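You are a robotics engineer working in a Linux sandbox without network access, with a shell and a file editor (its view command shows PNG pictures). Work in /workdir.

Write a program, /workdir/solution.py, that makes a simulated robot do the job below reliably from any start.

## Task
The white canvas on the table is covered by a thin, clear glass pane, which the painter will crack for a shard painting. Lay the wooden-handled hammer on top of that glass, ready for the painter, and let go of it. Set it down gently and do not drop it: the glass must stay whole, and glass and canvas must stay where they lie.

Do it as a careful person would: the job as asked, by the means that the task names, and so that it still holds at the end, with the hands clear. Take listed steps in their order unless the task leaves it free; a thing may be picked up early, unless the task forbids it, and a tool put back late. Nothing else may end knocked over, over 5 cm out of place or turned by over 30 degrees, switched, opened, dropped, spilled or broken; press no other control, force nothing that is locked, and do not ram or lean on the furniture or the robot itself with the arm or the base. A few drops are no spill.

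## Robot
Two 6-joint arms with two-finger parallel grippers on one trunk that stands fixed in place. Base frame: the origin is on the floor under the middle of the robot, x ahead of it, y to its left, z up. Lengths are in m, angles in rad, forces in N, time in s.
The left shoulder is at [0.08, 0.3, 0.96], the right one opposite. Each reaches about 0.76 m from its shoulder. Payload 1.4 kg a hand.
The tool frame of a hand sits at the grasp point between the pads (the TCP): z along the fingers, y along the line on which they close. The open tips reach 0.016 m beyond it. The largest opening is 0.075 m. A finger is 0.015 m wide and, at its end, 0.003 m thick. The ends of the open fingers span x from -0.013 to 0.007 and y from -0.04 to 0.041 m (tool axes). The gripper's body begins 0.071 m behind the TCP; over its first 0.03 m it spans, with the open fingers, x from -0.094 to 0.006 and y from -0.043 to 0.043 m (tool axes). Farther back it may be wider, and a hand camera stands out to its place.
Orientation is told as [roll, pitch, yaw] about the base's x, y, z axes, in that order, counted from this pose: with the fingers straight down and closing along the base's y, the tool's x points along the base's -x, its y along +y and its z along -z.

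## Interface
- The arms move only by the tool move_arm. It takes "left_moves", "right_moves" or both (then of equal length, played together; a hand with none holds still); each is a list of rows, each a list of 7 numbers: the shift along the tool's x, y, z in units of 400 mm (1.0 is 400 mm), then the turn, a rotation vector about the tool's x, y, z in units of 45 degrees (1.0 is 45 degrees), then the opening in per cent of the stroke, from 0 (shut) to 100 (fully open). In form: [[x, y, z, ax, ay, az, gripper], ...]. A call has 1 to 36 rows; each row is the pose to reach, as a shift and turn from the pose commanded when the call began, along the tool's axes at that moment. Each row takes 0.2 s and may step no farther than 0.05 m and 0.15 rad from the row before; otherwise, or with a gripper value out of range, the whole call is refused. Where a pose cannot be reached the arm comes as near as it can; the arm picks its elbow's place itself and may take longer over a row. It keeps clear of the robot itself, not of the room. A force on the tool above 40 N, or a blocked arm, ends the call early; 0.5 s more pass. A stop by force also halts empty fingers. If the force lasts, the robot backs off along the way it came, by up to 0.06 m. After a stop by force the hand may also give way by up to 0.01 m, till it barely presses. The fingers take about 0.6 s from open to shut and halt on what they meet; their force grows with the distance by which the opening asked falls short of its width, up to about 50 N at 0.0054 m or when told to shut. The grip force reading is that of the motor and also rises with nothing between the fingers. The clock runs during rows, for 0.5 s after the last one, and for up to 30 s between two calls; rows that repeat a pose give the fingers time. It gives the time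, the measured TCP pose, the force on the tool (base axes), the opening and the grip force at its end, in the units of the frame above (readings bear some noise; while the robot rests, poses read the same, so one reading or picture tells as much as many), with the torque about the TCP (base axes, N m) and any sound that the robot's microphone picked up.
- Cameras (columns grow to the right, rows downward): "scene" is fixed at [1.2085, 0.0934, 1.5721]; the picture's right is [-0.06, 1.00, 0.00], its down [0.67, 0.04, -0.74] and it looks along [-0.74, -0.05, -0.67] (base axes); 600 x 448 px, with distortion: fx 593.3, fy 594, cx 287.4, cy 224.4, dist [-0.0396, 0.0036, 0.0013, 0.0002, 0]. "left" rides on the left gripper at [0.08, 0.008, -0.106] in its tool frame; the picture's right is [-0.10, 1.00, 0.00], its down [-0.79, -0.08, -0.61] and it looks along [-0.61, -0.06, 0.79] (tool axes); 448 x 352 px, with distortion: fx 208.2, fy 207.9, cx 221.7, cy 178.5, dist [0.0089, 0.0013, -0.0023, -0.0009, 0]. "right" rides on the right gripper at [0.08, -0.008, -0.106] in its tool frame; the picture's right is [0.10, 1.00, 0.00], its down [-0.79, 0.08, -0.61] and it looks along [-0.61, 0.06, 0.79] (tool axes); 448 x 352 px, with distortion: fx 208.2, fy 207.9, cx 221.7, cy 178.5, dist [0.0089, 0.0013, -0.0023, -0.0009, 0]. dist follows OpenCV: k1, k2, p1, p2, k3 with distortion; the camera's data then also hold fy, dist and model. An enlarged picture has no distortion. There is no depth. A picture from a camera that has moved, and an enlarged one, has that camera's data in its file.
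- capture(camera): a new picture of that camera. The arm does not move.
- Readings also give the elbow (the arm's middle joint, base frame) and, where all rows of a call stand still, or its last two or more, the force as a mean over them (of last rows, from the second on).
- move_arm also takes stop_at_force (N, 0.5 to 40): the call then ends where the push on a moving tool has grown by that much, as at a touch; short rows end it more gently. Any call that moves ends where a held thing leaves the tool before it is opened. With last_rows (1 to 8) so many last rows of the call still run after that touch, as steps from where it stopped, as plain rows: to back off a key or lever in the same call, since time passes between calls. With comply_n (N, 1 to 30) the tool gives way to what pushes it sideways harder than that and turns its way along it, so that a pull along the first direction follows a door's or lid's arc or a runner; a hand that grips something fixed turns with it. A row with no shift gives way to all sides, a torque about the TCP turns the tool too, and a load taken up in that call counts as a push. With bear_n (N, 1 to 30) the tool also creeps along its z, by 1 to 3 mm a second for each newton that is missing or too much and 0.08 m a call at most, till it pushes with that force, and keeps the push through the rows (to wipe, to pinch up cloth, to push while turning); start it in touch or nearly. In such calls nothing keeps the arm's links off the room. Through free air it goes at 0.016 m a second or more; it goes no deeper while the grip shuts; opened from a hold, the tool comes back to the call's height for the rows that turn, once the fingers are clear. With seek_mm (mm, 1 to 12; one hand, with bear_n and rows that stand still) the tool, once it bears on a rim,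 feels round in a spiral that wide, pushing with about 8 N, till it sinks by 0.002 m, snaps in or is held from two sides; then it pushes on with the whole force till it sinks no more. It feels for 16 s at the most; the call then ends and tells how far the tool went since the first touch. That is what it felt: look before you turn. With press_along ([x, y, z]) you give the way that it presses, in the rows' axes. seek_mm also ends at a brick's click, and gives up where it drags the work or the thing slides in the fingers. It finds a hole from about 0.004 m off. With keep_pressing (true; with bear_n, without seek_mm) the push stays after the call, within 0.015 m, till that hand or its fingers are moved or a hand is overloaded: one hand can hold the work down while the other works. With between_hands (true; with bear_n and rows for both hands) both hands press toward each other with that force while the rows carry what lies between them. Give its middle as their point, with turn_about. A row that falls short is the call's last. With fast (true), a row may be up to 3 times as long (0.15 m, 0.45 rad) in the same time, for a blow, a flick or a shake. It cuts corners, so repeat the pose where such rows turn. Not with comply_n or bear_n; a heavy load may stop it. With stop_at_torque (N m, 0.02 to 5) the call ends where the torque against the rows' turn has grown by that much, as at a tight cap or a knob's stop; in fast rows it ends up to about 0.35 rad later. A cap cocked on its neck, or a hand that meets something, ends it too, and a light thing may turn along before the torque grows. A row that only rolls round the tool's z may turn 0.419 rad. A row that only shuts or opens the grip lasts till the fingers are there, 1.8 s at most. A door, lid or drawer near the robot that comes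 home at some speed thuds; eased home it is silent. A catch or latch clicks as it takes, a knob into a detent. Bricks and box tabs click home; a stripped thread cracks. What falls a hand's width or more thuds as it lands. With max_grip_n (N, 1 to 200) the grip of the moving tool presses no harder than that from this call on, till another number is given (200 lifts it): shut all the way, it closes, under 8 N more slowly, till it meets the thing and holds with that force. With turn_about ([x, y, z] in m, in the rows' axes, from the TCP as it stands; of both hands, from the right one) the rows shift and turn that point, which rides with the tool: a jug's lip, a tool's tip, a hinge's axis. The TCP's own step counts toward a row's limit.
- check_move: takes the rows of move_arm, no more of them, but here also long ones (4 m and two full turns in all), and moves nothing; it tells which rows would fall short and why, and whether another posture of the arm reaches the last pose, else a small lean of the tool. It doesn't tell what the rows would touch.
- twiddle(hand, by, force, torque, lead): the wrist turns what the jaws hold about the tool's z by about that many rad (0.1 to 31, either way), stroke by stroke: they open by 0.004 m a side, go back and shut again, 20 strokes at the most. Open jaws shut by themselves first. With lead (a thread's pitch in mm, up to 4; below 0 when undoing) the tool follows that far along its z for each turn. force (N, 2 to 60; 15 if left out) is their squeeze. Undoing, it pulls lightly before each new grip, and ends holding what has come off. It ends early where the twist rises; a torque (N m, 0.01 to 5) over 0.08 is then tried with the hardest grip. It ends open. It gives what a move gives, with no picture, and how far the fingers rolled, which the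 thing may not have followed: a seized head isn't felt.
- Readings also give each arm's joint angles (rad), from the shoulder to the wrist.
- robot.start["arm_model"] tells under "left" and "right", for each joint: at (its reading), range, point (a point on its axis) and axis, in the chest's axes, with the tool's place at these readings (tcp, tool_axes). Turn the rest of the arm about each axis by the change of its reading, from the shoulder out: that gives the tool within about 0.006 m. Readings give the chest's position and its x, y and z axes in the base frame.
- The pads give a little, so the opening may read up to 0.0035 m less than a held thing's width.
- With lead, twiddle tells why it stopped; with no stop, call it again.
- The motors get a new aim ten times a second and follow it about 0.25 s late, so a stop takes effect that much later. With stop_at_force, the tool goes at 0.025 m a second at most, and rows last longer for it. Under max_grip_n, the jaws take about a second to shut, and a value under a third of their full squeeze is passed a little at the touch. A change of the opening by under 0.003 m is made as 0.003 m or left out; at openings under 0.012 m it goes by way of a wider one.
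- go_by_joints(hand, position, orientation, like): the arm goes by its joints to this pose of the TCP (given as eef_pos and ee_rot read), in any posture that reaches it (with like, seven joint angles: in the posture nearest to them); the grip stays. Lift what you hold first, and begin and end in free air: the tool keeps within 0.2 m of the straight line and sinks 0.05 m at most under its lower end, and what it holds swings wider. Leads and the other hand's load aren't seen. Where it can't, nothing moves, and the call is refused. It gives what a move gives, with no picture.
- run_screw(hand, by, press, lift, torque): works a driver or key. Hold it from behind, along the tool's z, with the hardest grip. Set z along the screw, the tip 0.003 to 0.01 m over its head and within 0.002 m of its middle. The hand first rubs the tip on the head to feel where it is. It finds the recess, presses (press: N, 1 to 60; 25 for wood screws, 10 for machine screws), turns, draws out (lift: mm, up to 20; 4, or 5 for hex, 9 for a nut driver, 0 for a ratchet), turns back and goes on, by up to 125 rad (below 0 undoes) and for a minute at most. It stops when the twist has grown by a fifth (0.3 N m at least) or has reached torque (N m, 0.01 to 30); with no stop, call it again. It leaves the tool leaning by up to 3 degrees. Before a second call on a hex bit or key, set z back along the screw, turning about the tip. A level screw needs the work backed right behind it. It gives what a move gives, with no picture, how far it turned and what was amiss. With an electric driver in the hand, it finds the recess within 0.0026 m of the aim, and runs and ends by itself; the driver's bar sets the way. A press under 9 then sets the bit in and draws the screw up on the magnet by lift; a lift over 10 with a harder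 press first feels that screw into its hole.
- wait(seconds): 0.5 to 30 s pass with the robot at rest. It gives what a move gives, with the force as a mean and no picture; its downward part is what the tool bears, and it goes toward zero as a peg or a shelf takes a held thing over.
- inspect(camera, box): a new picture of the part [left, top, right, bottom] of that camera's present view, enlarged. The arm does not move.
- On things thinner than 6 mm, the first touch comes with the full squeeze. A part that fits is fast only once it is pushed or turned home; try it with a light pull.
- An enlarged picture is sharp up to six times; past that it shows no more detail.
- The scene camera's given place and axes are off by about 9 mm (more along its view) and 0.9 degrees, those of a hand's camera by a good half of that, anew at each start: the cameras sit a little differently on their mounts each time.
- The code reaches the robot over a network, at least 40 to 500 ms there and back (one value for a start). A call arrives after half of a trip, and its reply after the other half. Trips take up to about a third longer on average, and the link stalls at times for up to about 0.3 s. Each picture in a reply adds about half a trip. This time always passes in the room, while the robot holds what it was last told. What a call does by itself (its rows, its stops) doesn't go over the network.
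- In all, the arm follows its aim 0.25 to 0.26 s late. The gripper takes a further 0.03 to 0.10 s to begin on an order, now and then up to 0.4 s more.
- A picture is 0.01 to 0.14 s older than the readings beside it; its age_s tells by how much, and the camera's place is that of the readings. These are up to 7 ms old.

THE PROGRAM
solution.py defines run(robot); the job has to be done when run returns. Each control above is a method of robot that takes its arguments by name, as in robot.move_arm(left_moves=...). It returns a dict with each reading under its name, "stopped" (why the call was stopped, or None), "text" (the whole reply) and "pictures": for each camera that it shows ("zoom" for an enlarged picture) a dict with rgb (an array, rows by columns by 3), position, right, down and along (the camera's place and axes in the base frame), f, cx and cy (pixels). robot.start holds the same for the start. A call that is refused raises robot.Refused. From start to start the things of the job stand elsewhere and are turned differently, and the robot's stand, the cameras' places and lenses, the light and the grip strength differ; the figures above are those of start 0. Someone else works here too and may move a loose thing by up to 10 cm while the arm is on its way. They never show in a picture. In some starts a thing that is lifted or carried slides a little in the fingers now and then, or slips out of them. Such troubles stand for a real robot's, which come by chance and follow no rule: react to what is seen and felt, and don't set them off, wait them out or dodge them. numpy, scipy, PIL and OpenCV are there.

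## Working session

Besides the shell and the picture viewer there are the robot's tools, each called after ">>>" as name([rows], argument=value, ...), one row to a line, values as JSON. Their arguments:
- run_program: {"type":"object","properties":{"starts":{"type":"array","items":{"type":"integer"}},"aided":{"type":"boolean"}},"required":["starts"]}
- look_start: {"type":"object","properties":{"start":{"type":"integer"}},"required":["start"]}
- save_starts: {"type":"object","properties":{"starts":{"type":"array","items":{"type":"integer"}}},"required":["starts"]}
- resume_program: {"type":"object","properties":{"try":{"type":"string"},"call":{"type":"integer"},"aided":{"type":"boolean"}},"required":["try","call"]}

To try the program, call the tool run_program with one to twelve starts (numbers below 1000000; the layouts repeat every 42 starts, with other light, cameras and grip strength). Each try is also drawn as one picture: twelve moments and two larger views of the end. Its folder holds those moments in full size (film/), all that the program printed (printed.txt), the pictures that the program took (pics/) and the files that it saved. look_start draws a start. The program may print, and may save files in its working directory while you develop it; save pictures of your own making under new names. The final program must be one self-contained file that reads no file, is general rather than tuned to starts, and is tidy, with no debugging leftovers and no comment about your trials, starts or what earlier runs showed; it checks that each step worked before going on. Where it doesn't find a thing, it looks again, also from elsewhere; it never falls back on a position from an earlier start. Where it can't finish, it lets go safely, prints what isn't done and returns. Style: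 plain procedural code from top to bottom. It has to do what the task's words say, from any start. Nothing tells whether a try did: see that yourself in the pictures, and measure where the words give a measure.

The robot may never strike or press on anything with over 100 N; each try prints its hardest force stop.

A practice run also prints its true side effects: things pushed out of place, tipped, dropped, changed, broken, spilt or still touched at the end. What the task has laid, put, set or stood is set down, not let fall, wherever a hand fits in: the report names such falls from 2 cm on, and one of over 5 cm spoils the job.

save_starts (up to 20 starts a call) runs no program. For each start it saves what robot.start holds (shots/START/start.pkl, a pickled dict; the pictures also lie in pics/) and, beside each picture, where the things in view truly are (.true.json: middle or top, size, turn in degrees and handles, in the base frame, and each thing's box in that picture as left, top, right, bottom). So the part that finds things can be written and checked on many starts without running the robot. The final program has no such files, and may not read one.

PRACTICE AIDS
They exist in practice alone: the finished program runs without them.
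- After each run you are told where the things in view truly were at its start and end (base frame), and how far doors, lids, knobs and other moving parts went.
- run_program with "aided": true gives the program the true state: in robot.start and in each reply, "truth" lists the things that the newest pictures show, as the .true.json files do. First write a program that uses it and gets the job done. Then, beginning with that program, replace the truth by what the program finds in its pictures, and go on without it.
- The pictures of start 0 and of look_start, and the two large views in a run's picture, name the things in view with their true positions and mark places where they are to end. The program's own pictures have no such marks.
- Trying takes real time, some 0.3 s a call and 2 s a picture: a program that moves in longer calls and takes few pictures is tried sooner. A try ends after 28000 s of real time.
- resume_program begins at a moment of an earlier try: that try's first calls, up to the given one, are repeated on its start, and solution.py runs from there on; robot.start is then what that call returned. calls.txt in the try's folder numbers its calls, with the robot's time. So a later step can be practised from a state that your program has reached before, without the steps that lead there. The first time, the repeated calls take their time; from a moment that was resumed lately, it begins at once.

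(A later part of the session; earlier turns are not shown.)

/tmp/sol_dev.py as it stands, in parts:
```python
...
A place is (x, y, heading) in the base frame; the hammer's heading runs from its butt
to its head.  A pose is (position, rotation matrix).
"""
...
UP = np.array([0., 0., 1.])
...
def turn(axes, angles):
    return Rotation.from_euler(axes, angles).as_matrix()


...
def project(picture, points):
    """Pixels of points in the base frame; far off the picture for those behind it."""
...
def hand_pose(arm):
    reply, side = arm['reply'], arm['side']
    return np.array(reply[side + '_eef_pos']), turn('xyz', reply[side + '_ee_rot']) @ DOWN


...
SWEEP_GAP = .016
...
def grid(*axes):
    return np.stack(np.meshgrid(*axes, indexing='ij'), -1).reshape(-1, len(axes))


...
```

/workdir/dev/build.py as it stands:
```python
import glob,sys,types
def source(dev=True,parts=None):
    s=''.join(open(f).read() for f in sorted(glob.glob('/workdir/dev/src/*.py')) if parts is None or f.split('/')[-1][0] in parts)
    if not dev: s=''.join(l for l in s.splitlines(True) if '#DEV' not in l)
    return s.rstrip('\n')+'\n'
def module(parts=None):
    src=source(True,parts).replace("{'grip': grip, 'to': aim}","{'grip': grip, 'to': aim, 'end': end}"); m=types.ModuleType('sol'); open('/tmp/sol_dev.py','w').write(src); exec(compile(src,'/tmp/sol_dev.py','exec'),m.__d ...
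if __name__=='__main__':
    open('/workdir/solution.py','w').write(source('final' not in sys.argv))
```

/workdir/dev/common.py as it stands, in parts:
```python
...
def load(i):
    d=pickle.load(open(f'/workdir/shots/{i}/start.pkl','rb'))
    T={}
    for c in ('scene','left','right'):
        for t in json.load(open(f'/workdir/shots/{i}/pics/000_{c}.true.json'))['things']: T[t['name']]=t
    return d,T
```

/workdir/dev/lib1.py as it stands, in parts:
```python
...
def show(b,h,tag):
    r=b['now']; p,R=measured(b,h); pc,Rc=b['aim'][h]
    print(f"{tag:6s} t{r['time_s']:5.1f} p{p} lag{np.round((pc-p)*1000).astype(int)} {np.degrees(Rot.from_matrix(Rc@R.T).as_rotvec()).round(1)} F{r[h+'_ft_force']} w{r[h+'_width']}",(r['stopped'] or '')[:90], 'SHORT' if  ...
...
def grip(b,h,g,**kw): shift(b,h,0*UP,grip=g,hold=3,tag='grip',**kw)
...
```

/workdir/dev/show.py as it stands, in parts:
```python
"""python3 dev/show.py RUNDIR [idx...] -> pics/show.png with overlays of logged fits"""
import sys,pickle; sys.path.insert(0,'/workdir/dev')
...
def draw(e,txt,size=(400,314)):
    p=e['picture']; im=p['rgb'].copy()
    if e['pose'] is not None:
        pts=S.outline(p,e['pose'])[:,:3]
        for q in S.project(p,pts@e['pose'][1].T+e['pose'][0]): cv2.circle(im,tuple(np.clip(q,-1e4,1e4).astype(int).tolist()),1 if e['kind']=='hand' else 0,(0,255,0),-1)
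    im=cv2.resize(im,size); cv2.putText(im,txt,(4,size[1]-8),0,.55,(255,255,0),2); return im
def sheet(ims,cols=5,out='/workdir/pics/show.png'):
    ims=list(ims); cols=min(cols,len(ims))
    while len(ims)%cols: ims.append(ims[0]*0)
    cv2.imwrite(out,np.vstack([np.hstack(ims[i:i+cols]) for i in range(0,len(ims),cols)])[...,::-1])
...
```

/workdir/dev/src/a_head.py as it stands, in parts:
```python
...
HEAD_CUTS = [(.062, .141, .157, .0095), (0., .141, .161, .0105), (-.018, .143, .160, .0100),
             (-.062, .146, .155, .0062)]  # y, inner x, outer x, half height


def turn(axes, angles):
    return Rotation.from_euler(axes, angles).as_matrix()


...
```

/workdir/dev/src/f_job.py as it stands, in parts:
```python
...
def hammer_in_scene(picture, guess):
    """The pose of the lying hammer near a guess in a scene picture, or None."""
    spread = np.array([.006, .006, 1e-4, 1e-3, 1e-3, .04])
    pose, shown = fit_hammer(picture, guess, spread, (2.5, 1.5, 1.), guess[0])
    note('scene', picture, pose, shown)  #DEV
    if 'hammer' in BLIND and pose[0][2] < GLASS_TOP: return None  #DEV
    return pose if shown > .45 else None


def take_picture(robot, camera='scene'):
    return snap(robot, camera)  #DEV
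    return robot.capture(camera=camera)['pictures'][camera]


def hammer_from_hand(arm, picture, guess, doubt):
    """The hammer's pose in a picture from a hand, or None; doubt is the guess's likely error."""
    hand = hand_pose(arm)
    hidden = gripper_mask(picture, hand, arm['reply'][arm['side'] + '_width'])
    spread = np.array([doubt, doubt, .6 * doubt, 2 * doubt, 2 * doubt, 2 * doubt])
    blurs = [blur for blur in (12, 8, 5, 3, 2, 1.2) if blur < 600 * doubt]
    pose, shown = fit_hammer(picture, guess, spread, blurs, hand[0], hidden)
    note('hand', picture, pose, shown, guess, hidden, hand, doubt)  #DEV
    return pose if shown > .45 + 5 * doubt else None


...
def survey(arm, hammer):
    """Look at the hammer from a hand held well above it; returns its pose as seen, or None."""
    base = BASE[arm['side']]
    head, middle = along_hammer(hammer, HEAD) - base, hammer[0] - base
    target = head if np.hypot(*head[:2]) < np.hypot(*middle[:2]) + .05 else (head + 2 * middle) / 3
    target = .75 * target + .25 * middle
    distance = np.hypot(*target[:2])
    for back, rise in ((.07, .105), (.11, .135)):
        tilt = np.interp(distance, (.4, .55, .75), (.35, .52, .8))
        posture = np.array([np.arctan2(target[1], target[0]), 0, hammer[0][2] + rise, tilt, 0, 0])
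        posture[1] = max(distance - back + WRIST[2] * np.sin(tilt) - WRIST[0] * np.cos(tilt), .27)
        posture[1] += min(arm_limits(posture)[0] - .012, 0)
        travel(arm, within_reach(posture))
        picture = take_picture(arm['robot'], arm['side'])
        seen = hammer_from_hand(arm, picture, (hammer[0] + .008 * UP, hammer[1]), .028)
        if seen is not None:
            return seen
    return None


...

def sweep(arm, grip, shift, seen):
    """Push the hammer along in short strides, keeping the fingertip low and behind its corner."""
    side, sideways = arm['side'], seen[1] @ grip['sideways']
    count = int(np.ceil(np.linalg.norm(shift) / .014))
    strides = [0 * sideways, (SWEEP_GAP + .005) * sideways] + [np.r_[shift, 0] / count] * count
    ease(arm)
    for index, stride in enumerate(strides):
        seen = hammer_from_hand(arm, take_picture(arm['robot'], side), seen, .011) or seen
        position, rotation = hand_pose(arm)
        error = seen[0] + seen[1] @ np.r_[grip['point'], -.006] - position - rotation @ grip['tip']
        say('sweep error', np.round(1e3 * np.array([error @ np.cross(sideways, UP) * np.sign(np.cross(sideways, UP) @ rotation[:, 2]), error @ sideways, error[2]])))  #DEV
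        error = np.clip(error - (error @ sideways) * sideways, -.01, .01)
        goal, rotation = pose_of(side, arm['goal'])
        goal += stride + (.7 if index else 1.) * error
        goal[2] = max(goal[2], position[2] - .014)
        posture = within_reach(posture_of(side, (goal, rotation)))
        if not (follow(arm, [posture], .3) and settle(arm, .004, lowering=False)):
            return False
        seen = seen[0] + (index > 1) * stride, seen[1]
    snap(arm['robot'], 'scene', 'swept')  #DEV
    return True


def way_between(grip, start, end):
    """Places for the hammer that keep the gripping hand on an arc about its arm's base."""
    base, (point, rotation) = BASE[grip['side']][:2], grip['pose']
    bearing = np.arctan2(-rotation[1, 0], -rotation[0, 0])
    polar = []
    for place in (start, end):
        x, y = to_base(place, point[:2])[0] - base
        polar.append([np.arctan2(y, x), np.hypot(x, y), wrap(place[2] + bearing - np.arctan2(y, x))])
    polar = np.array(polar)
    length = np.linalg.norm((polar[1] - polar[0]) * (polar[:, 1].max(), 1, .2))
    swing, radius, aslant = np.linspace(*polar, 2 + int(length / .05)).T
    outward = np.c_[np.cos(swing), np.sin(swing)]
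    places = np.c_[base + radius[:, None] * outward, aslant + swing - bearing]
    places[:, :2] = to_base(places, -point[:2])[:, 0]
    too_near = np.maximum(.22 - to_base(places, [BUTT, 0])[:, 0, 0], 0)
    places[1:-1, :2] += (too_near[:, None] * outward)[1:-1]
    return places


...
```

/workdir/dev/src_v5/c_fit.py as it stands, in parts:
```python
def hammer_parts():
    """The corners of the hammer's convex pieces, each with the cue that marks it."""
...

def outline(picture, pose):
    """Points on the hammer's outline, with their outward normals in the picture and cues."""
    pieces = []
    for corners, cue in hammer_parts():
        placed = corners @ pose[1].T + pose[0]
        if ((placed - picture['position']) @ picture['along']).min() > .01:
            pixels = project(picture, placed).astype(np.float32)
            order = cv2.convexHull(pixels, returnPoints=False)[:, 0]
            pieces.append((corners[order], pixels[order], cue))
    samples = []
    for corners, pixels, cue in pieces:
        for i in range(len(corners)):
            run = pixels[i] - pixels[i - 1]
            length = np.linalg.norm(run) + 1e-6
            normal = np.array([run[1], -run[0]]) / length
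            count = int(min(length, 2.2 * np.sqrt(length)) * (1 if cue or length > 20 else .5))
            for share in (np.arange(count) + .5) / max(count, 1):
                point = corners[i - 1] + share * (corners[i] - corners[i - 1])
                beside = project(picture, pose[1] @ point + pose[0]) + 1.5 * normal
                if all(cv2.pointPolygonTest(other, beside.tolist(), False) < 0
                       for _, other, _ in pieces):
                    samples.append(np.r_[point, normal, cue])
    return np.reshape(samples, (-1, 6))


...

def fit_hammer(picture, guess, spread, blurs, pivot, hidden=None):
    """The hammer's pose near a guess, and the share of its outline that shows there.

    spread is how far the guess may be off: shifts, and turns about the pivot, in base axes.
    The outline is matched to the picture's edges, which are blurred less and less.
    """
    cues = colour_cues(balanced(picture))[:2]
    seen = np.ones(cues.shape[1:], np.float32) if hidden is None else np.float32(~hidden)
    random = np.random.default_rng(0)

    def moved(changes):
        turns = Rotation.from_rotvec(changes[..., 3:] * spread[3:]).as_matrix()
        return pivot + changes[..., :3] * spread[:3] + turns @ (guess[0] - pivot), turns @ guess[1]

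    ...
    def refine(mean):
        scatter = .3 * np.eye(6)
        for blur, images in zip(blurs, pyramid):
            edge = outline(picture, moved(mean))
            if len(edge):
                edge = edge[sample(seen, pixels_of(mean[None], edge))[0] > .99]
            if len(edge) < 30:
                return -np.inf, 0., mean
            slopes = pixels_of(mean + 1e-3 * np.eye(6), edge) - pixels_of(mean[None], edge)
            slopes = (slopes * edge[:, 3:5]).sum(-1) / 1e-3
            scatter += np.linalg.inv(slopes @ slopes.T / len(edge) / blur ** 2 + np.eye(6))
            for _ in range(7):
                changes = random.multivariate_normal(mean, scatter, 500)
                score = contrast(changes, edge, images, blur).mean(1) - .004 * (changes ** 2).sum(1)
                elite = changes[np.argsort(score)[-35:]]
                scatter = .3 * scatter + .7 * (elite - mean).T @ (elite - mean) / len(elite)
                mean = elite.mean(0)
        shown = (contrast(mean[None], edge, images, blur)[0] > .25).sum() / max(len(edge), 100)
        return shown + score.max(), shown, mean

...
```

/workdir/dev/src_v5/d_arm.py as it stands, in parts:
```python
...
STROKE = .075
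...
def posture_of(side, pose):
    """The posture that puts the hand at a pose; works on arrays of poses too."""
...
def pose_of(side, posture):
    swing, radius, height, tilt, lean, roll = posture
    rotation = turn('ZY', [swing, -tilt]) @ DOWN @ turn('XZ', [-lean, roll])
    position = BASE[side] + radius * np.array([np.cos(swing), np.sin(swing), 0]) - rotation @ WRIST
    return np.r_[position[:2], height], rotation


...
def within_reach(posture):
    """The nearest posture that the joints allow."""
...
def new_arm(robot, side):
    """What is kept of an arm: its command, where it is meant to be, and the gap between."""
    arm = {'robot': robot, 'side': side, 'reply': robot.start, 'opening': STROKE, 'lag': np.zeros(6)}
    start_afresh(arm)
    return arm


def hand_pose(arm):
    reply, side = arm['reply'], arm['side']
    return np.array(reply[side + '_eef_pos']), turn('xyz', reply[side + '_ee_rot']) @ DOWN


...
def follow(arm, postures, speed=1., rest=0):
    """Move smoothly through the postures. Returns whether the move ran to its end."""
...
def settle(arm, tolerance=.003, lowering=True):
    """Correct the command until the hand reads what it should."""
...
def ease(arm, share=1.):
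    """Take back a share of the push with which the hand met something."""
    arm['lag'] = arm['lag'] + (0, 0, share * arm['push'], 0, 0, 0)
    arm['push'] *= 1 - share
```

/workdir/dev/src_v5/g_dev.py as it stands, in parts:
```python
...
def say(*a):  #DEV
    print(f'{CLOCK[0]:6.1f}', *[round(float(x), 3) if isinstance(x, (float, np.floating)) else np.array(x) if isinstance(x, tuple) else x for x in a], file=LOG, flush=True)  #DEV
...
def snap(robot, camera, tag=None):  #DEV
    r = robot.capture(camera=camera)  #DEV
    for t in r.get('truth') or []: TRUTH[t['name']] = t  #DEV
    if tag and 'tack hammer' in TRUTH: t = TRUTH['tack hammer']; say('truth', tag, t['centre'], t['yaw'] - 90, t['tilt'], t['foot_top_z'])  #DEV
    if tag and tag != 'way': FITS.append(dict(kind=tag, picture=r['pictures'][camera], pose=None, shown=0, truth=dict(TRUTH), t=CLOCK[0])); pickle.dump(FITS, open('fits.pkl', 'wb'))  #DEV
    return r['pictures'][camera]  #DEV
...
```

View /workdir/pics/show.png

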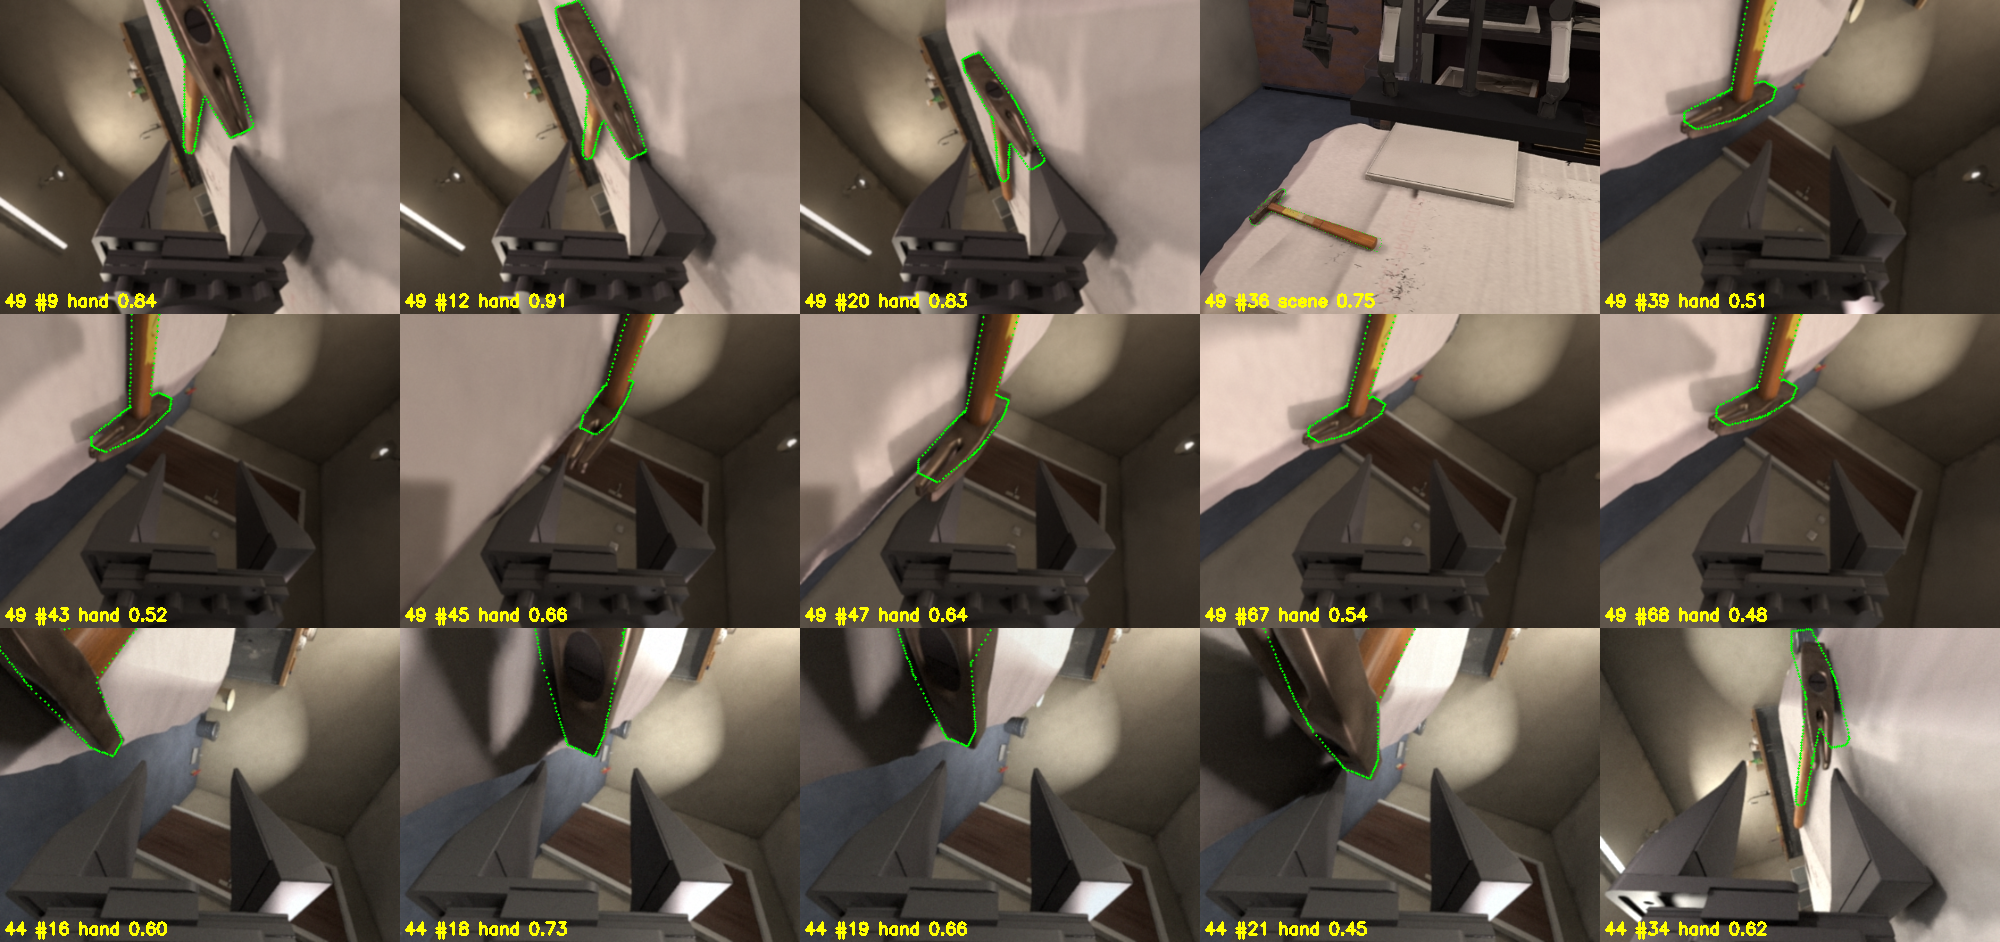

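```bash
cd /workdir && cat > /tmp/tips.py <<'E'
import sys,pickle; sys.path.insert(0,'/workdir/dev')
import build,cv2,numpy as np
from show import sheet
S=build.module('abcde'); ims=[]
for d in ['030_start49','030_start44','030_start82','030_start86','030_start2','030_start130','028_start58','028_start62','028_start63','027_start64']:
    F=pickle.load(open(f'/workdir/runs/{d}/fits.pkl','rb')); e=[e for e in F if e['kind']=='hand'][0]; p=e['picture']; hand=e['hand']
    k=3; im=cv2.resize(p['rgb'][100:300,120:330],None,fx=k,fy=k,interpolation=cv2.INTER_CUBIC)
    for s in (-1,1):
        P=np.array([[.007,s*.0375,-.067],[.007,s*.0375,.016],[.007,s*.0405,.016],[-.008,s*.0405,.016],[-.008,s*.0375,.016]])@hand[1].T+hand[0]
        q=(S.project(p,P)-(120,100)+.5)*k-.5; cv2.polylines(im,[q.astype(np.int32)],False,(0,255,0),1)
    im=cv2.resize(im,(400,380)); cv2.putText(im,d[9:],(4,20),0,.6,(255,0,0),2); ims.append(im)
sheet(ims)
E
python3 /tmp/tips.py
```

```text
(no output)
```

View /workdir/pics/show.png

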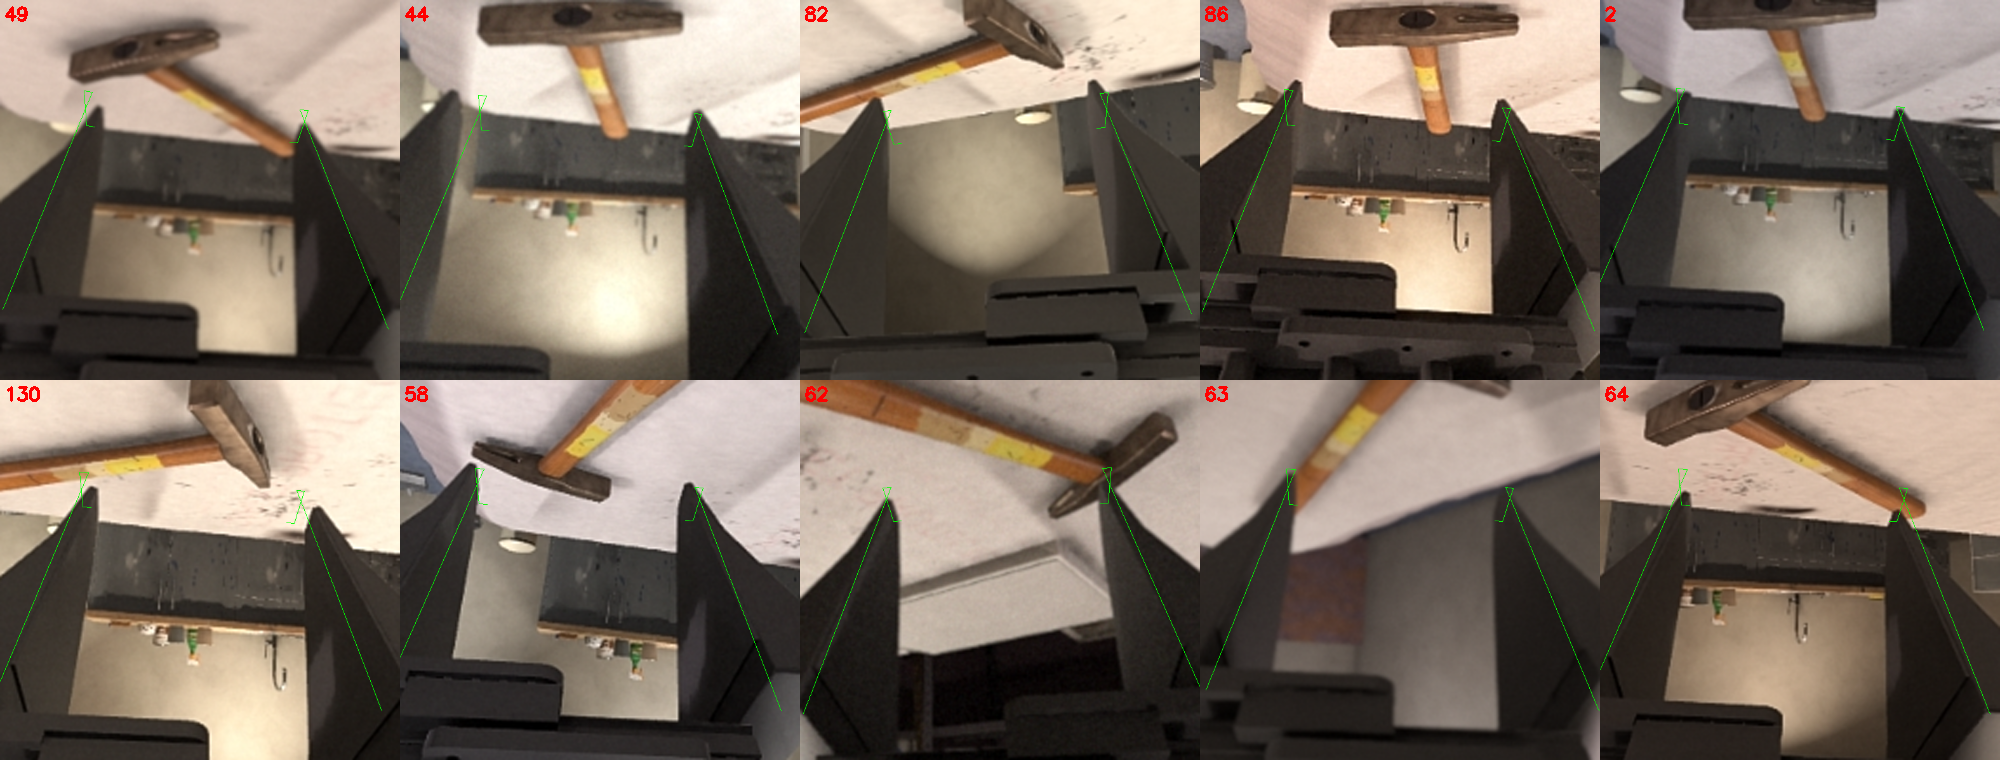

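```bash
cd /workdir && cat dev/common.py; cat > dev/t_finger.py <<'E'
import sys,pickle; sys.path.insert(0,'/workdir/dev')
import build,cv2,numpy as np
from scipy.optimize import least_squares
from common import load
S=build.module('abcde'); np.set_printoptions(precision=4,suppress=True,linewidth=200)
R=[]
for i in range(60):
    d,T=load(i)
    for side in ('left','right'):
        p=d['pictures'][side]; hand=(np.array(d[side+'_eef_pos']),S.turn('xyz',d[side+'_ee_rot'])@S.DOWN)
        q=dict(p,position=hand[1].T@(p['position']-hand[0]),**{a:hand[1].T@p[a] for a in ('right','down','along')})
        g=cv2.resize(p['rgb'].astype(np.float32).mean(-1),None,fx=4,fy=4,interpolation=cv2.INTER_CUBIC)
        ap=[];sil=[]
        for s in (-1,1):
            u,v=(S.project(q,np.array([.003,s*.039,.016]))+.5)*4-.5; u,v=int(u),int(v)
            win=g[v-70:v+200,u-150:u+150]; bg=np.median(win[:25,100:200]); fg=np.percentile(win[150:],15)
            if bg<2.5*fg or np.percentile(win[:25],3)<.6*bg: break
            m=(win<(bg*.85+fg)/2).astype(np.uint8); n,lab,st,_=cv2.connectedComponentsWithStats(m); k=1+st[1:,4].argmax(); m=lab==k
            rows=np.nonzero(m.any(1))[0]; top=rows[0]
            if top<3 or m[top+10].sum()>35 or m[-1].sum()>230: break
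            ap.append((np.array([u-150+np.nonzero(m[top+3])[0].mean(),v-70+top])+.5)/4-.5)
            e=[[(u-150+np.nonzero(m[r])[0][j],v-70+r) for r in range(top+2,270,4)] for j in (0,-1)]
            sil.append((np.array(e if s>0 else e[::-1])+.5)/4-.5)
        if len(ap)==2: R.append((i,side,q,np.array(ap),sil))
print(len(R))
def shift(q,ap,A):
    return least_squares(lambda t:(S.project(dict(q,position=q['position']+t),np.array([A*(1,-1,1),A]))-ap).ravel(),np.zeros(3),x_scale=.01)
A=np.array([.003,.039,.016]); out=[shift(q,ap,A) for _,_,q,ap,_ in R]; T=np.array([o.x for o in out]); print('mean',T.mean(0),'median',np.median(T,0),'sd',T.std(0),'res',np.median([o.cost for o in out]))
print('along view sd',np.std([t@r[2]['along'] for t,r in zip(T,R)]),np.sort([t@r[2]['along'] for t,r in zip(T,R)])[[0,1,2,-3,-2,-1]])
import matplotlib; matplotlib.use('Agg'); import matplotlib.pyplot as plt
f,ax=plt.subplots(2,1,figsize=(12,9))
for (i,side,q,ap,sil),t in zip(R,T):
    for s,e in zip((-1,1),sil):
        for j in (0,1):
            rays=q['along']+np.outer((e[j][:,0]-q['cx'])/q['f'],q['right'])+np.outer((e[j][:,1]-q['cy'])/q['f'],q['down']); o=q['position']+t
            k,val=((1,s*.0375),(0,.007))[j]; P=o+rays*((val-o[k])/rays[:,k])[:,None]
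            ax[j].plot(P[:,2],P[:,0] if j==0 else np.abs(P[:,1]),'.',ms=1,color='rb'[(s>0)==(side=='left')])
ax[0].set_xlim(-.07,.04); ax[0].set_ylim(-.05,.02); ax[1].set_xlim(-.07,.04); ax[1].set_ylim(.03,.07); [a.grid() for a in ax]; plt.savefig('/workdir/pics/show.png')
E
python3 dev/t_finger.py
```

```text
import pickle,json,numpy as np
np.set_printoptions(precision=3,suppress=True,linewidth=200)
def load(i):
    d=pickle.load(open(f'/workdir/shots/{i}/start.pkl','rb'))
    T={}
    for c in ('scene','left','right'):
        for t in json.load(open(f'/workdir/shots/{i}/pics/000_{c}.true.json'))['things']: T[t['name']]=t
    return d,T
25
mean [-0.0024  0.0003  0.0008] median [-0.0034 -0.0005  0.0002] sd [0.0057 0.0038 0.0052] res 0.07212638795991774
along view sd 0.006934765815411584 [-0.0169 -0.0112 -0.0046  0.0115  0.0116  0.0143]Traceback (most recent call last):
  File "/workdir/dev/t_finger.py", line 30, in <module>
    import matplotlib; matplotlib.use('Agg'); import matplotlib.pyplot as plt
    ^^^^^^^^^^^^^^^^^
ModuleNotFoundError: No module named 'matplotlib'
```

```bash
cd /workdir && python3 - <<'E'
p='dev/t_finger.py'
s=open(p).read()
s=s[:s.index('import matplotlib')]
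s=s.replace("A=np.array([.003,.039,.016])","A=np.array([.0055,.039,.016])")
s+='''
PP=[[],[]]
for (i,side,q,ap,sil),t in zip(R,T):
    for s,e in zip((-1,1),sil):
        for j in (0,1):
            rays=q['along']+np.outer((e[j][:,0]-q['cx'])/q['f'],q['right'])+np.outer((e[j][:,1]-q['cy'])/q['f'],q['down']); o=q['position']+t
            k,val=((1,s*.0375),(0,.007))[j]; P=o+rays*((val-o[k])/rays[:,k])[:,None]
            PP[j].append(np.c_[P[:,2],P[:,0] if j==0 else np.abs(P[:,1]),np.full(len(P),(s>0)==(side=='left'))])
for j in (0,1):
    P=np.vstack(PP[j]); print('inner x' if j==0 else 'outer y')
    for z in np.arange(.02,-.06,-.005):
        o=[]
        for near in (0,1):
            m=(np.abs(P[:,0]-z)<.0025)&(P[:,2]==near); o.append(np.round(1e3*np.percentile(P[m,1],[25,50,75]),1) if m.sum()>5 else None)
        print('  %.3f'%z,*o)
'''
open(p,'w').write(s)
E
python3 dev/t_finger.py
```

```text
25
mean [0.0001 0.0003 0.0008] median [-0.0009 -0.0005  0.0002] sd [0.0057 0.0038 0.0052] res 0.07212638795992632
along view sd 0.006935041109600447 [-0.0184 -0.0128 -0.0061  0.01    0.0101  0.0127]
inner x
  0.020 None None
  0.015 [-4.9 -1.5  2.2] [-4.9 -1.3  2.3]
  0.010 [-10.6  -9.5  -8.3] [-11.1  -9.7  -8. ]
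  0.005 [-15.2 -14.  -12.8] [-16.1 -14.3 -12.6]
  -0.000 [-18.9 -18.  -17. ] [-19.3 -18.2 -16.8]
  -0.005 [-22.  -21.1 -20.2] [-21.8 -20.6 -18.8]
  -0.010 [-24.6 -24.1 -23.4] [-23.6 -21.5   7.4]
  -0.015 None [8.  8.1 8.4]
  -0.020 None [8.6 8.7 8.8]
  -0.025 None [9.2 9.3 9.5]
  -0.030 None [ 9.8  9.9 10.1]
  -0.035 None [10.7 10.8 10.9]
  -0.040 None [11.1 11.2 11.3]
  -0.045 None None
  -0.050 None None
  -0.055 None None
outer y
  0.020 None None
  0.015 [39.1 39.2 39.3] [39.1 39.2 39.3]
  0.010 [39.6 39.9 40.2] [39.5 39.8 40. ]
  0.005 [40.6 40.8 41.1] [40.4 40.6 40.9]
  -0.000 [41.5 41.7 42. ] [41.3 41.5 41.7]
  -0.005 [42.4 42.7 43. ] [42.2 42.4 42.7]
  -0.010 [43.3 43.6 44. ] [43.  43.3 43.6]
  -0.015 [44.6 45.2 45.7] [44.2 44.6 45.3]
  -0.020 [46.2 46.8 47.5] [45.8 46.6 47.2]
  -0.025 [45.2 47.9 49.4] [45.2 48.3 49.2]
  -0.030 [43.5 45.8 50.5] [43.6 47.9 50.1]
  -0.035 [41.6 43.4 44.8] [41.4 47.  49.6]
  -0.040 [42.2 42.6 43.1] [43.3 45.2 48.5]
  -0.045 None None
  -0.050 None None
  -0.055 None None
```

```bash
cd /workdir && python3 - <<'E'
p='dev/src/c_fit.py'
s=open(p).read()
s=s.replace('''def outline(picture, pose):
    """Points on the hammer's outline, with their outward normals in the picture and cues."""
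    pieces = []
    for corners, cue in hammer_parts():''','''def finger_parts(width):
    """The same for the two dark fingers, in the tool's axes."""
    fingers = [[np.array([(.006, side * width / 2, z), (.006, side * (width / 2 + thick), z),
                          (back, side * width / 2, z)]) for z, back, thick in FINGER_CUTS]
               for side in (-1, 1)]
    return [(np.vstack(pair), 1) for cuts in fingers for pair in zip(cuts, cuts[1:])]


def outline(picture, parts, pose):
    """Points on a shape's outline, with their outward normals in the picture and cues."""
    pieces = []
    for corners, cue in parts:''')
s=s.replace('''def fit_hammer(picture, guess, spread, blurs, pivot, hidden=None):
    """The hammer's pose near a guess, and the share of its outline that shows there.''','''def fit_shape(picture, parts, guess, spread, blurs, pivot, hidden=None):
    """A shape's pose near a guess, and the share of its outline that shows there.''')
s=s.replace("edge = outline(picture, moved(mean))","edge = outline(picture, parts, moved(mean))")
open(p,'w').write(s)
p='dev/src/a_head.py'
s=open(p).read()
s=s.replace('''  # y, inner x, outer x, half height
''','''  # y, inner x, outer x, half height

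# A finger in the tool's axes: z, the x of its back edge, and its thickness.
FINGER_CUTS = [(.016, -.003, .003), (.005, -.014, .0035), (-.01, -.024, .0062),
               (-.03, -.036, .013), (-.067, -.058, .027)]
''')
open(p,'w').write(s)
p='dev/src/f_job.py'
s=open(p).read()
s=s.replace("fit_hammer(picture, guess,","fit_shape(picture, hammer_parts(), guess,")
open(p,'w').write(s)
for p in ('dev/show.py',):
    s=open(p).read().replace("S.outline(p,e['pose'])","S.outline(p,S.hammer_parts(),e['pose'])"); open(p,'w').write(s)
E
cat > dev/t_mount.py <<'E'
import sys,pickle,time,re; sys.path.insert(0,'/workdir/dev')
import build,cv2,numpy as np
from show import sheet
S=build.module('abcde'); np.set_printoptions(precision=0,suppress=True,linewidth=220); ims=[]
def mount(p,hand,w):
    hidden=np.zeros(p['rgb'].shape[:2],bool); hidden[int(S.project(p,hand[0]-.035*hand[1][:,2])[1]):]=True
    pose,sh=S.fit_shape(p,S.finger_parts(w),hand,np.array([.007]*3+[.002]*3),(8,5,3,2,1.2),hand[0],hidden)
    return pose,sh
for d in sys.argv[1:]:
    F=pickle.load(open(f'/workdir/runs/{d}/fits.pkl','rb')); E=[e for e in F if e['kind']=='hand' and e['doubt']>.02][:6]; o=[]; t=time.time()
    for e in E:
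        p=e['picture']; hand=e['hand']; pose,sh=mount(p,hand,.075); side='l' if (hand[1].T@(p['position']-hand[0]))[1]>0 else 'r'
        o.append('%s%.2f(%3.0f%4.0f%4.0f)'%(side,sh,*(1e3*hand[1].T@(hand[0]-pose[0]))))
        if e is E[0]:
            im=cv2.resize(p['rgb'][100:260,120:330],None,fx=2,fy=2,interpolation=cv2.INTER_CUBIC)
            for q in S.project(p,S.outline(p,S.finger_parts(.075),pose)[:,:3]@pose[1].T+pose[0]): cv2.circle(im,tuple(((q-(120,100)+.5)*2).astype(int).tolist()),1,(0,255,0),-1)
            cv2.putText(im,d[9:]+' %.2f'%sh,(4,20),0,.6,(255,0,0),2); ims.append(im)
    print(d[9:].rjust(3),*o,'%.1fs'%((time.time()-t)/len(E)))
sheet(ims[:15])
E
python3 dev/t_mount.py 030_start49 030_start44 030_start82 030_start86 030_start2 030_start130 028_start58 028_start62 028_start63 027_start64 027_start50 027_start51 027_start53 027_start55 027_start71 027_start76
```

```text
 49 r0.80(  5  -2  -3) r0.85(  5  -2  -3) r0.88(  4  -2  -4) r0.81(  5  -3  -3) r0.77(  5  -3  -4) r0.84(  6  -2  -3) 2.7s
 44 r0.87(-11   5  12) r0.87( -9   5  13) r0.84( -9   6  14) r0.89( -9   6  13) r0.91(-10   5  14) r0.89( -9   6  13) 2.6s
 82 l0.61( -6   3  -2) l0.57( -7   2   1) l0.57( -6   4  -3) r0.35(  5  -1   4) l0.73( -7   4  -4) l0.69( -5   4  -3) 2.1s
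 86 r0.70( -0  -0 -10) r0.75( -1  -0  -8) r0.60( -1  -0  -8) r0.61( -1  -0  -8) l0.61(  1  -1  -2) r0.61( -0  -1  -8) 2.2s
  2 r0.69(  1  -1  -3) r0.69(  1  -1  -4) r0.88(  1  -1  -4) r0.87(  1  -1  -5) r0.88(  1  -1  -4) r0.89( -1  -1  -5) 2.0s
130 r0.85( -1  -4   7) r1.00( -1  -4   7) 1.6s
 58 r0.94( -2   4  -3) r0.96( -2   4  -4) r0.98( -2   4  -4) 0.8s
 62 l0.94(  3   1   1) r0.96(  0   2   2) 0.7s
 63 r0.91(  1   1  -4) 0.8s
 64 r0.61(  7   0   0) r0.69(  8   0   0) r0.98(  8  -0  -1) 2.0s
 50 r0.60(  0  10   1) r0.68( -0  10   2) 2.8s
 51 r0.58(  1  -2  -2) r0.77(  1  -2  -1) r0.95(  1  -1  -1) r0.94(  1  -1  -1) 1.5s
 53 r0.71( -4   5  -0) r0.94( -4   4  -1) l0.99(  0  -1 -12) 1.3s
 55 r0.77( -5  -1   2) r0.89( -4  -1   3) r0.93( -5  -1   3) r0.94( -4  -1   2) 1.9s
 71 r0.73( -7  -0  15) r0.93( -8  -1  14) 1.8s
 76 r0.81(  2  -0   5) r0.92(  2  -0   4) r0.87(  2  -0   6) r0.99(  2  -1   4) 1.6s
```

View /workdir/pics/show.png

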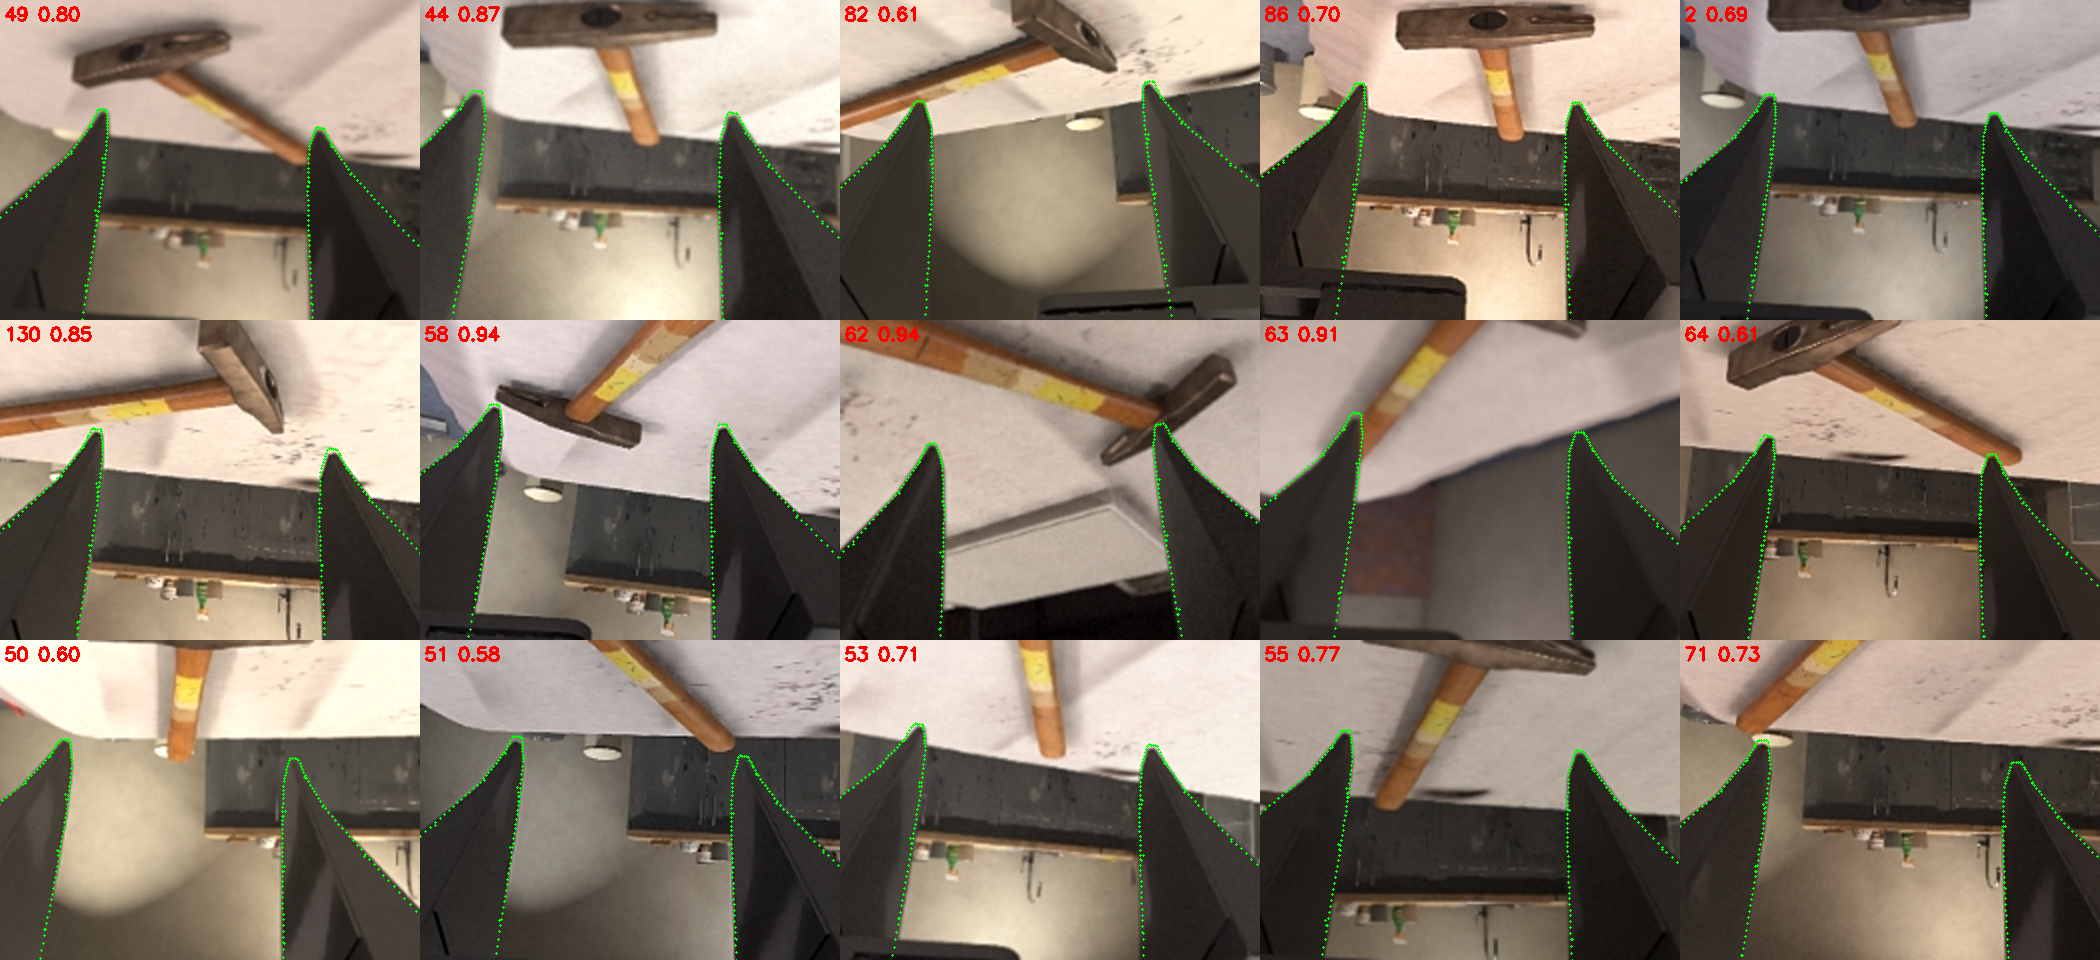

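```bash
cd /workdir && python3 - <<'E'
p='dev/src/f_job.py'
s=open(p).read()
s=s.replace('''def hammer_from_hand(arm, picture, guess, doubt):
    """The hammer's pose in a picture from a hand, or None; doubt is the guess's likely error."""
    hand = hand_pose(arm)
''','''def learn_mount(arm, picture):
    """Learn from the fingers in a picture how far the hand's camera sits off its given place."""
    hand, width = hand_pose(arm), arm['reply'][arm['side'] + '_width']
    hidden = np.zeros(picture['rgb'].shape[:2], bool)
    hidden[int(project(picture, hand[0] - .035 * hand[1][:, 2])[1]):] = True
    fingers, shown = fit_shape(picture, finger_parts(width), hand, np.repeat([.007, .002], 3),
                               (8, 5, 3, 2, 1.2), hand[0], hidden)
    if shown > arm['fingers_shown']:
        arm.update(fingers_shown=shown, mount=(hand[0] - fingers[0]) @ hand[1])
    say('mount', shown, arm['mount'] * 1e3)  #DEV


def hammer_from_hand(arm, picture, guess, doubt):
    """The hammer's pose in a picture from a hand, or None; doubt is the guess's likely error."""
    hand = hand_pose(arm)
    picture = dict(picture, position=picture['position'] + hand[1] @ arm['mount'])
''')
s=s.replace('''        picture = take_picture(arm['robot'], arm['side'])
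        seen = hammer_from_hand(''','''        picture = take_picture(arm['robot'], arm['side'])
        if arm['fingers_shown'] < .8:
            learn_mount(arm, picture)
        seen = hammer_from_hand(''')
a=s.index("def sweep(arm, grip, shift, seen):"); b=s.index("def way_between(")
s=s[:a]+'''def sweep(arm, grip, shift, seen):
    """Push the hammer along in short strides, watching that the fingertip stays low."""
    side, sideways = arm['side'], seen[1] @ grip['sideways']
    count = int(np.ceil(np.linalg.norm(shift) / .014))
    strides = [None, (SWEEP_GAP + .005) * sideways] + [np.r_[shift, 0] / count] * count
    ease(arm)
    for index, stride in enumerate(strides):
        seen = hammer_from_hand(arm, take_picture(arm['robot'], side), seen, .011) or seen
        position, rotation = hand_pose(arm)
        error = seen[0] + seen[1] @ np.r_[grip['point'], -.006] - position - rotation @ grip['tip']
        ahead = rotation[:, 2] * (1, 1, 0)
        say('sweep error', np.round(1e3 * np.array([error @ ahead, error @ sideways, error[2]])))  #DEV
        if stride is None:
            stride = np.clip(error @ ahead + .003, 0, .012) * ahead
        goal, rotation = pose_of(side, arm['goal'])
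        goal += stride + .7 * np.clip(error[2], -.01, .01) * UP
        goal[2] = max(goal[2], position[2] - .014)
        posture = within_reach(posture_of(side, (goal, rotation)))
        if not (follow(arm, [posture], .3) and settle(arm, .004, lowering=False)):
            return False
        seen = seen[0] + (index > 1) * stride, seen[1]
    snap(arm['robot'], 'scene', 'swept')  #DEV
    return True


'''+s[b:]
open(p,'w').write(s)
p='dev/src/d_arm.py'
s=open(p).read()
s=s.replace('''    arm = {'robot': robot, 'side': side, 'reply': robot.start, 'opening': STROKE, 'lag': np.zeros(6)}
''','''    arm = {'robot': robot, 'side': side, 'reply': robot.start, 'opening': STROKE,
           'lag': np.zeros(6), 'mount': np.zeros(3), 'fingers_shown': .5}
''').replace('"""What is kept of an arm: its command, where it is meant to be, and the gap between."""','"""What is kept of an arm: its command, its goal, the lag between, and its camera\'s mount."""')
open(p,'w').write(s)
E
python3 dev/build.py
```

```text
(no output)
```

>>> run_program(starts=[44,86,49,82,76,64], aided=true)

```text
start 44: the program ran to its end; ended at 734 s after 286 calls; force stops 0; side effects: none; picture: runs/031_start44/film.png
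truly, at the start (base frame, m): tack hammer middle [0.9, -0.065, 0.87], turned -65.0 degrees; glass pane middle [0.538, 0.28, 0.881], turned 90.0 degrees; white canvas middle [0.538, 0.28, 0.87], turned 90.0 degrees
truly, at the end (base frame, m): tack hammer middle [0.883, -0.086, 0.87], turned -52.0 degrees; glass pane middle [0.538, 0.28, 0.881], turned 90.0 degrees
Not done: the hammer did not get onto the glass.

start 86: the program ran to its end; ended at 397 s after 202 calls; force stops 0; side effects: none; picture: runs/031_start86/film.png
truly, at the start (base frame, m): tack hammer middle [0.9, -0.065, 0.87], turned -65.0 degrees; glass pane middle [0.538, 0.28, 0.881], turned 90.0 degrees; white canvas middle [0.538, 0.28, 0.87], turned 90.0 degrees
truly, at the end (base frame, m): tack hammer middle [0.525, 0.266, 0.892], turned -10.0 degrees; glass pane middle [0.538, 0.28, 0.881], turned 90.0 degrees
The hammer lies on the glass.

start 49: the program ran to its end; ended at 346 s after 239 calls; force stops 0; side effects: none; picture: runs/031_start49/film.png
truly, at the start (base frame, m): tack hammer middle [0.902, -0.153, 0.87], turned -46.0 degrees; glass pane middle [0.47, 0.003, 0.881], turned 90.0 degrees; white canvas middle [0.47, 0.003, 0.87], turned 90.0 degrees
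truly, at the end (base frame, m): tack hammer middle [0.506, -0.003, 0.892], turned 0.0 degrees; glass pane middle [0.47, 0.003, 0.881], turned 90.0 degrees
The hammer lies on the glass.

start 82: the program ran to its end; ended at 622 s after 344 calls; force stops 0; side effects: none; picture: runs/031_start82/film.png
truly, at the start (base frame, m): tack hammer middle [0.825, -0.04, 0.87], turned -167.0 degrees; glass pane middle [0.42, 0.365, 0.881], turned 90.0 degrees; white canvas middle [0.42, 0.365, 0.87], turned 90.0 degrees
truly, at the end (base frame, m): tack hammer middle [0.442, 0.343, 0.892], turned -150.0 degrees; glass pane middle [0.421, 0.365, 0.881], turned 90.0 degrees; white canvas middle [0.42, 0.365, 0.87], turned 90.0 degrees
The hammer lies on the glass.

start 76: the program ran to its end; ended at 322 s after 215 calls; force stops 0; side effects: none; picture: runs/031_start76/film.png
truly, at the start (base frame, m): tack hammer middle [0.808, -0.075, 0.87], turned -8.0 degrees; glass pane middle [0.52, 0.047, 0.881], turned 90.0 degrees; white canvas middle [0.52, 0.047, 0.87], turned 90.0 degrees
truly, at the end (base frame, m): tack hammer middle [0.522, 0.046, 0.892], turned 0.0 degrees; glass pane middle [0.52, 0.047, 0.881], turned 90.0 degrees
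The hammer lies on the glass.

start 64: the program ran to its end; ended at 248 s after 156 calls; force stops 0; side effects: none; picture: runs/031_start64/film.png
truly, at the start (base frame, m): tack hammer middle [0.823, -0.037, 0.87], turned -34.0 degrees; glass pane middle [0.47, 0.14, 0.881], turned 90.0 degrees; white canvas middle [0.47, 0.14, 0.87], turned 90.0 degrees
truly, at the end (base frame, m): tack hammer middle [0.486, 0.134, 0.892], turned -2.0 degrees; glass pane middle [0.47, 0.14, 0.881], turned 90.0 degrees
The hammer lies on the glass.
```

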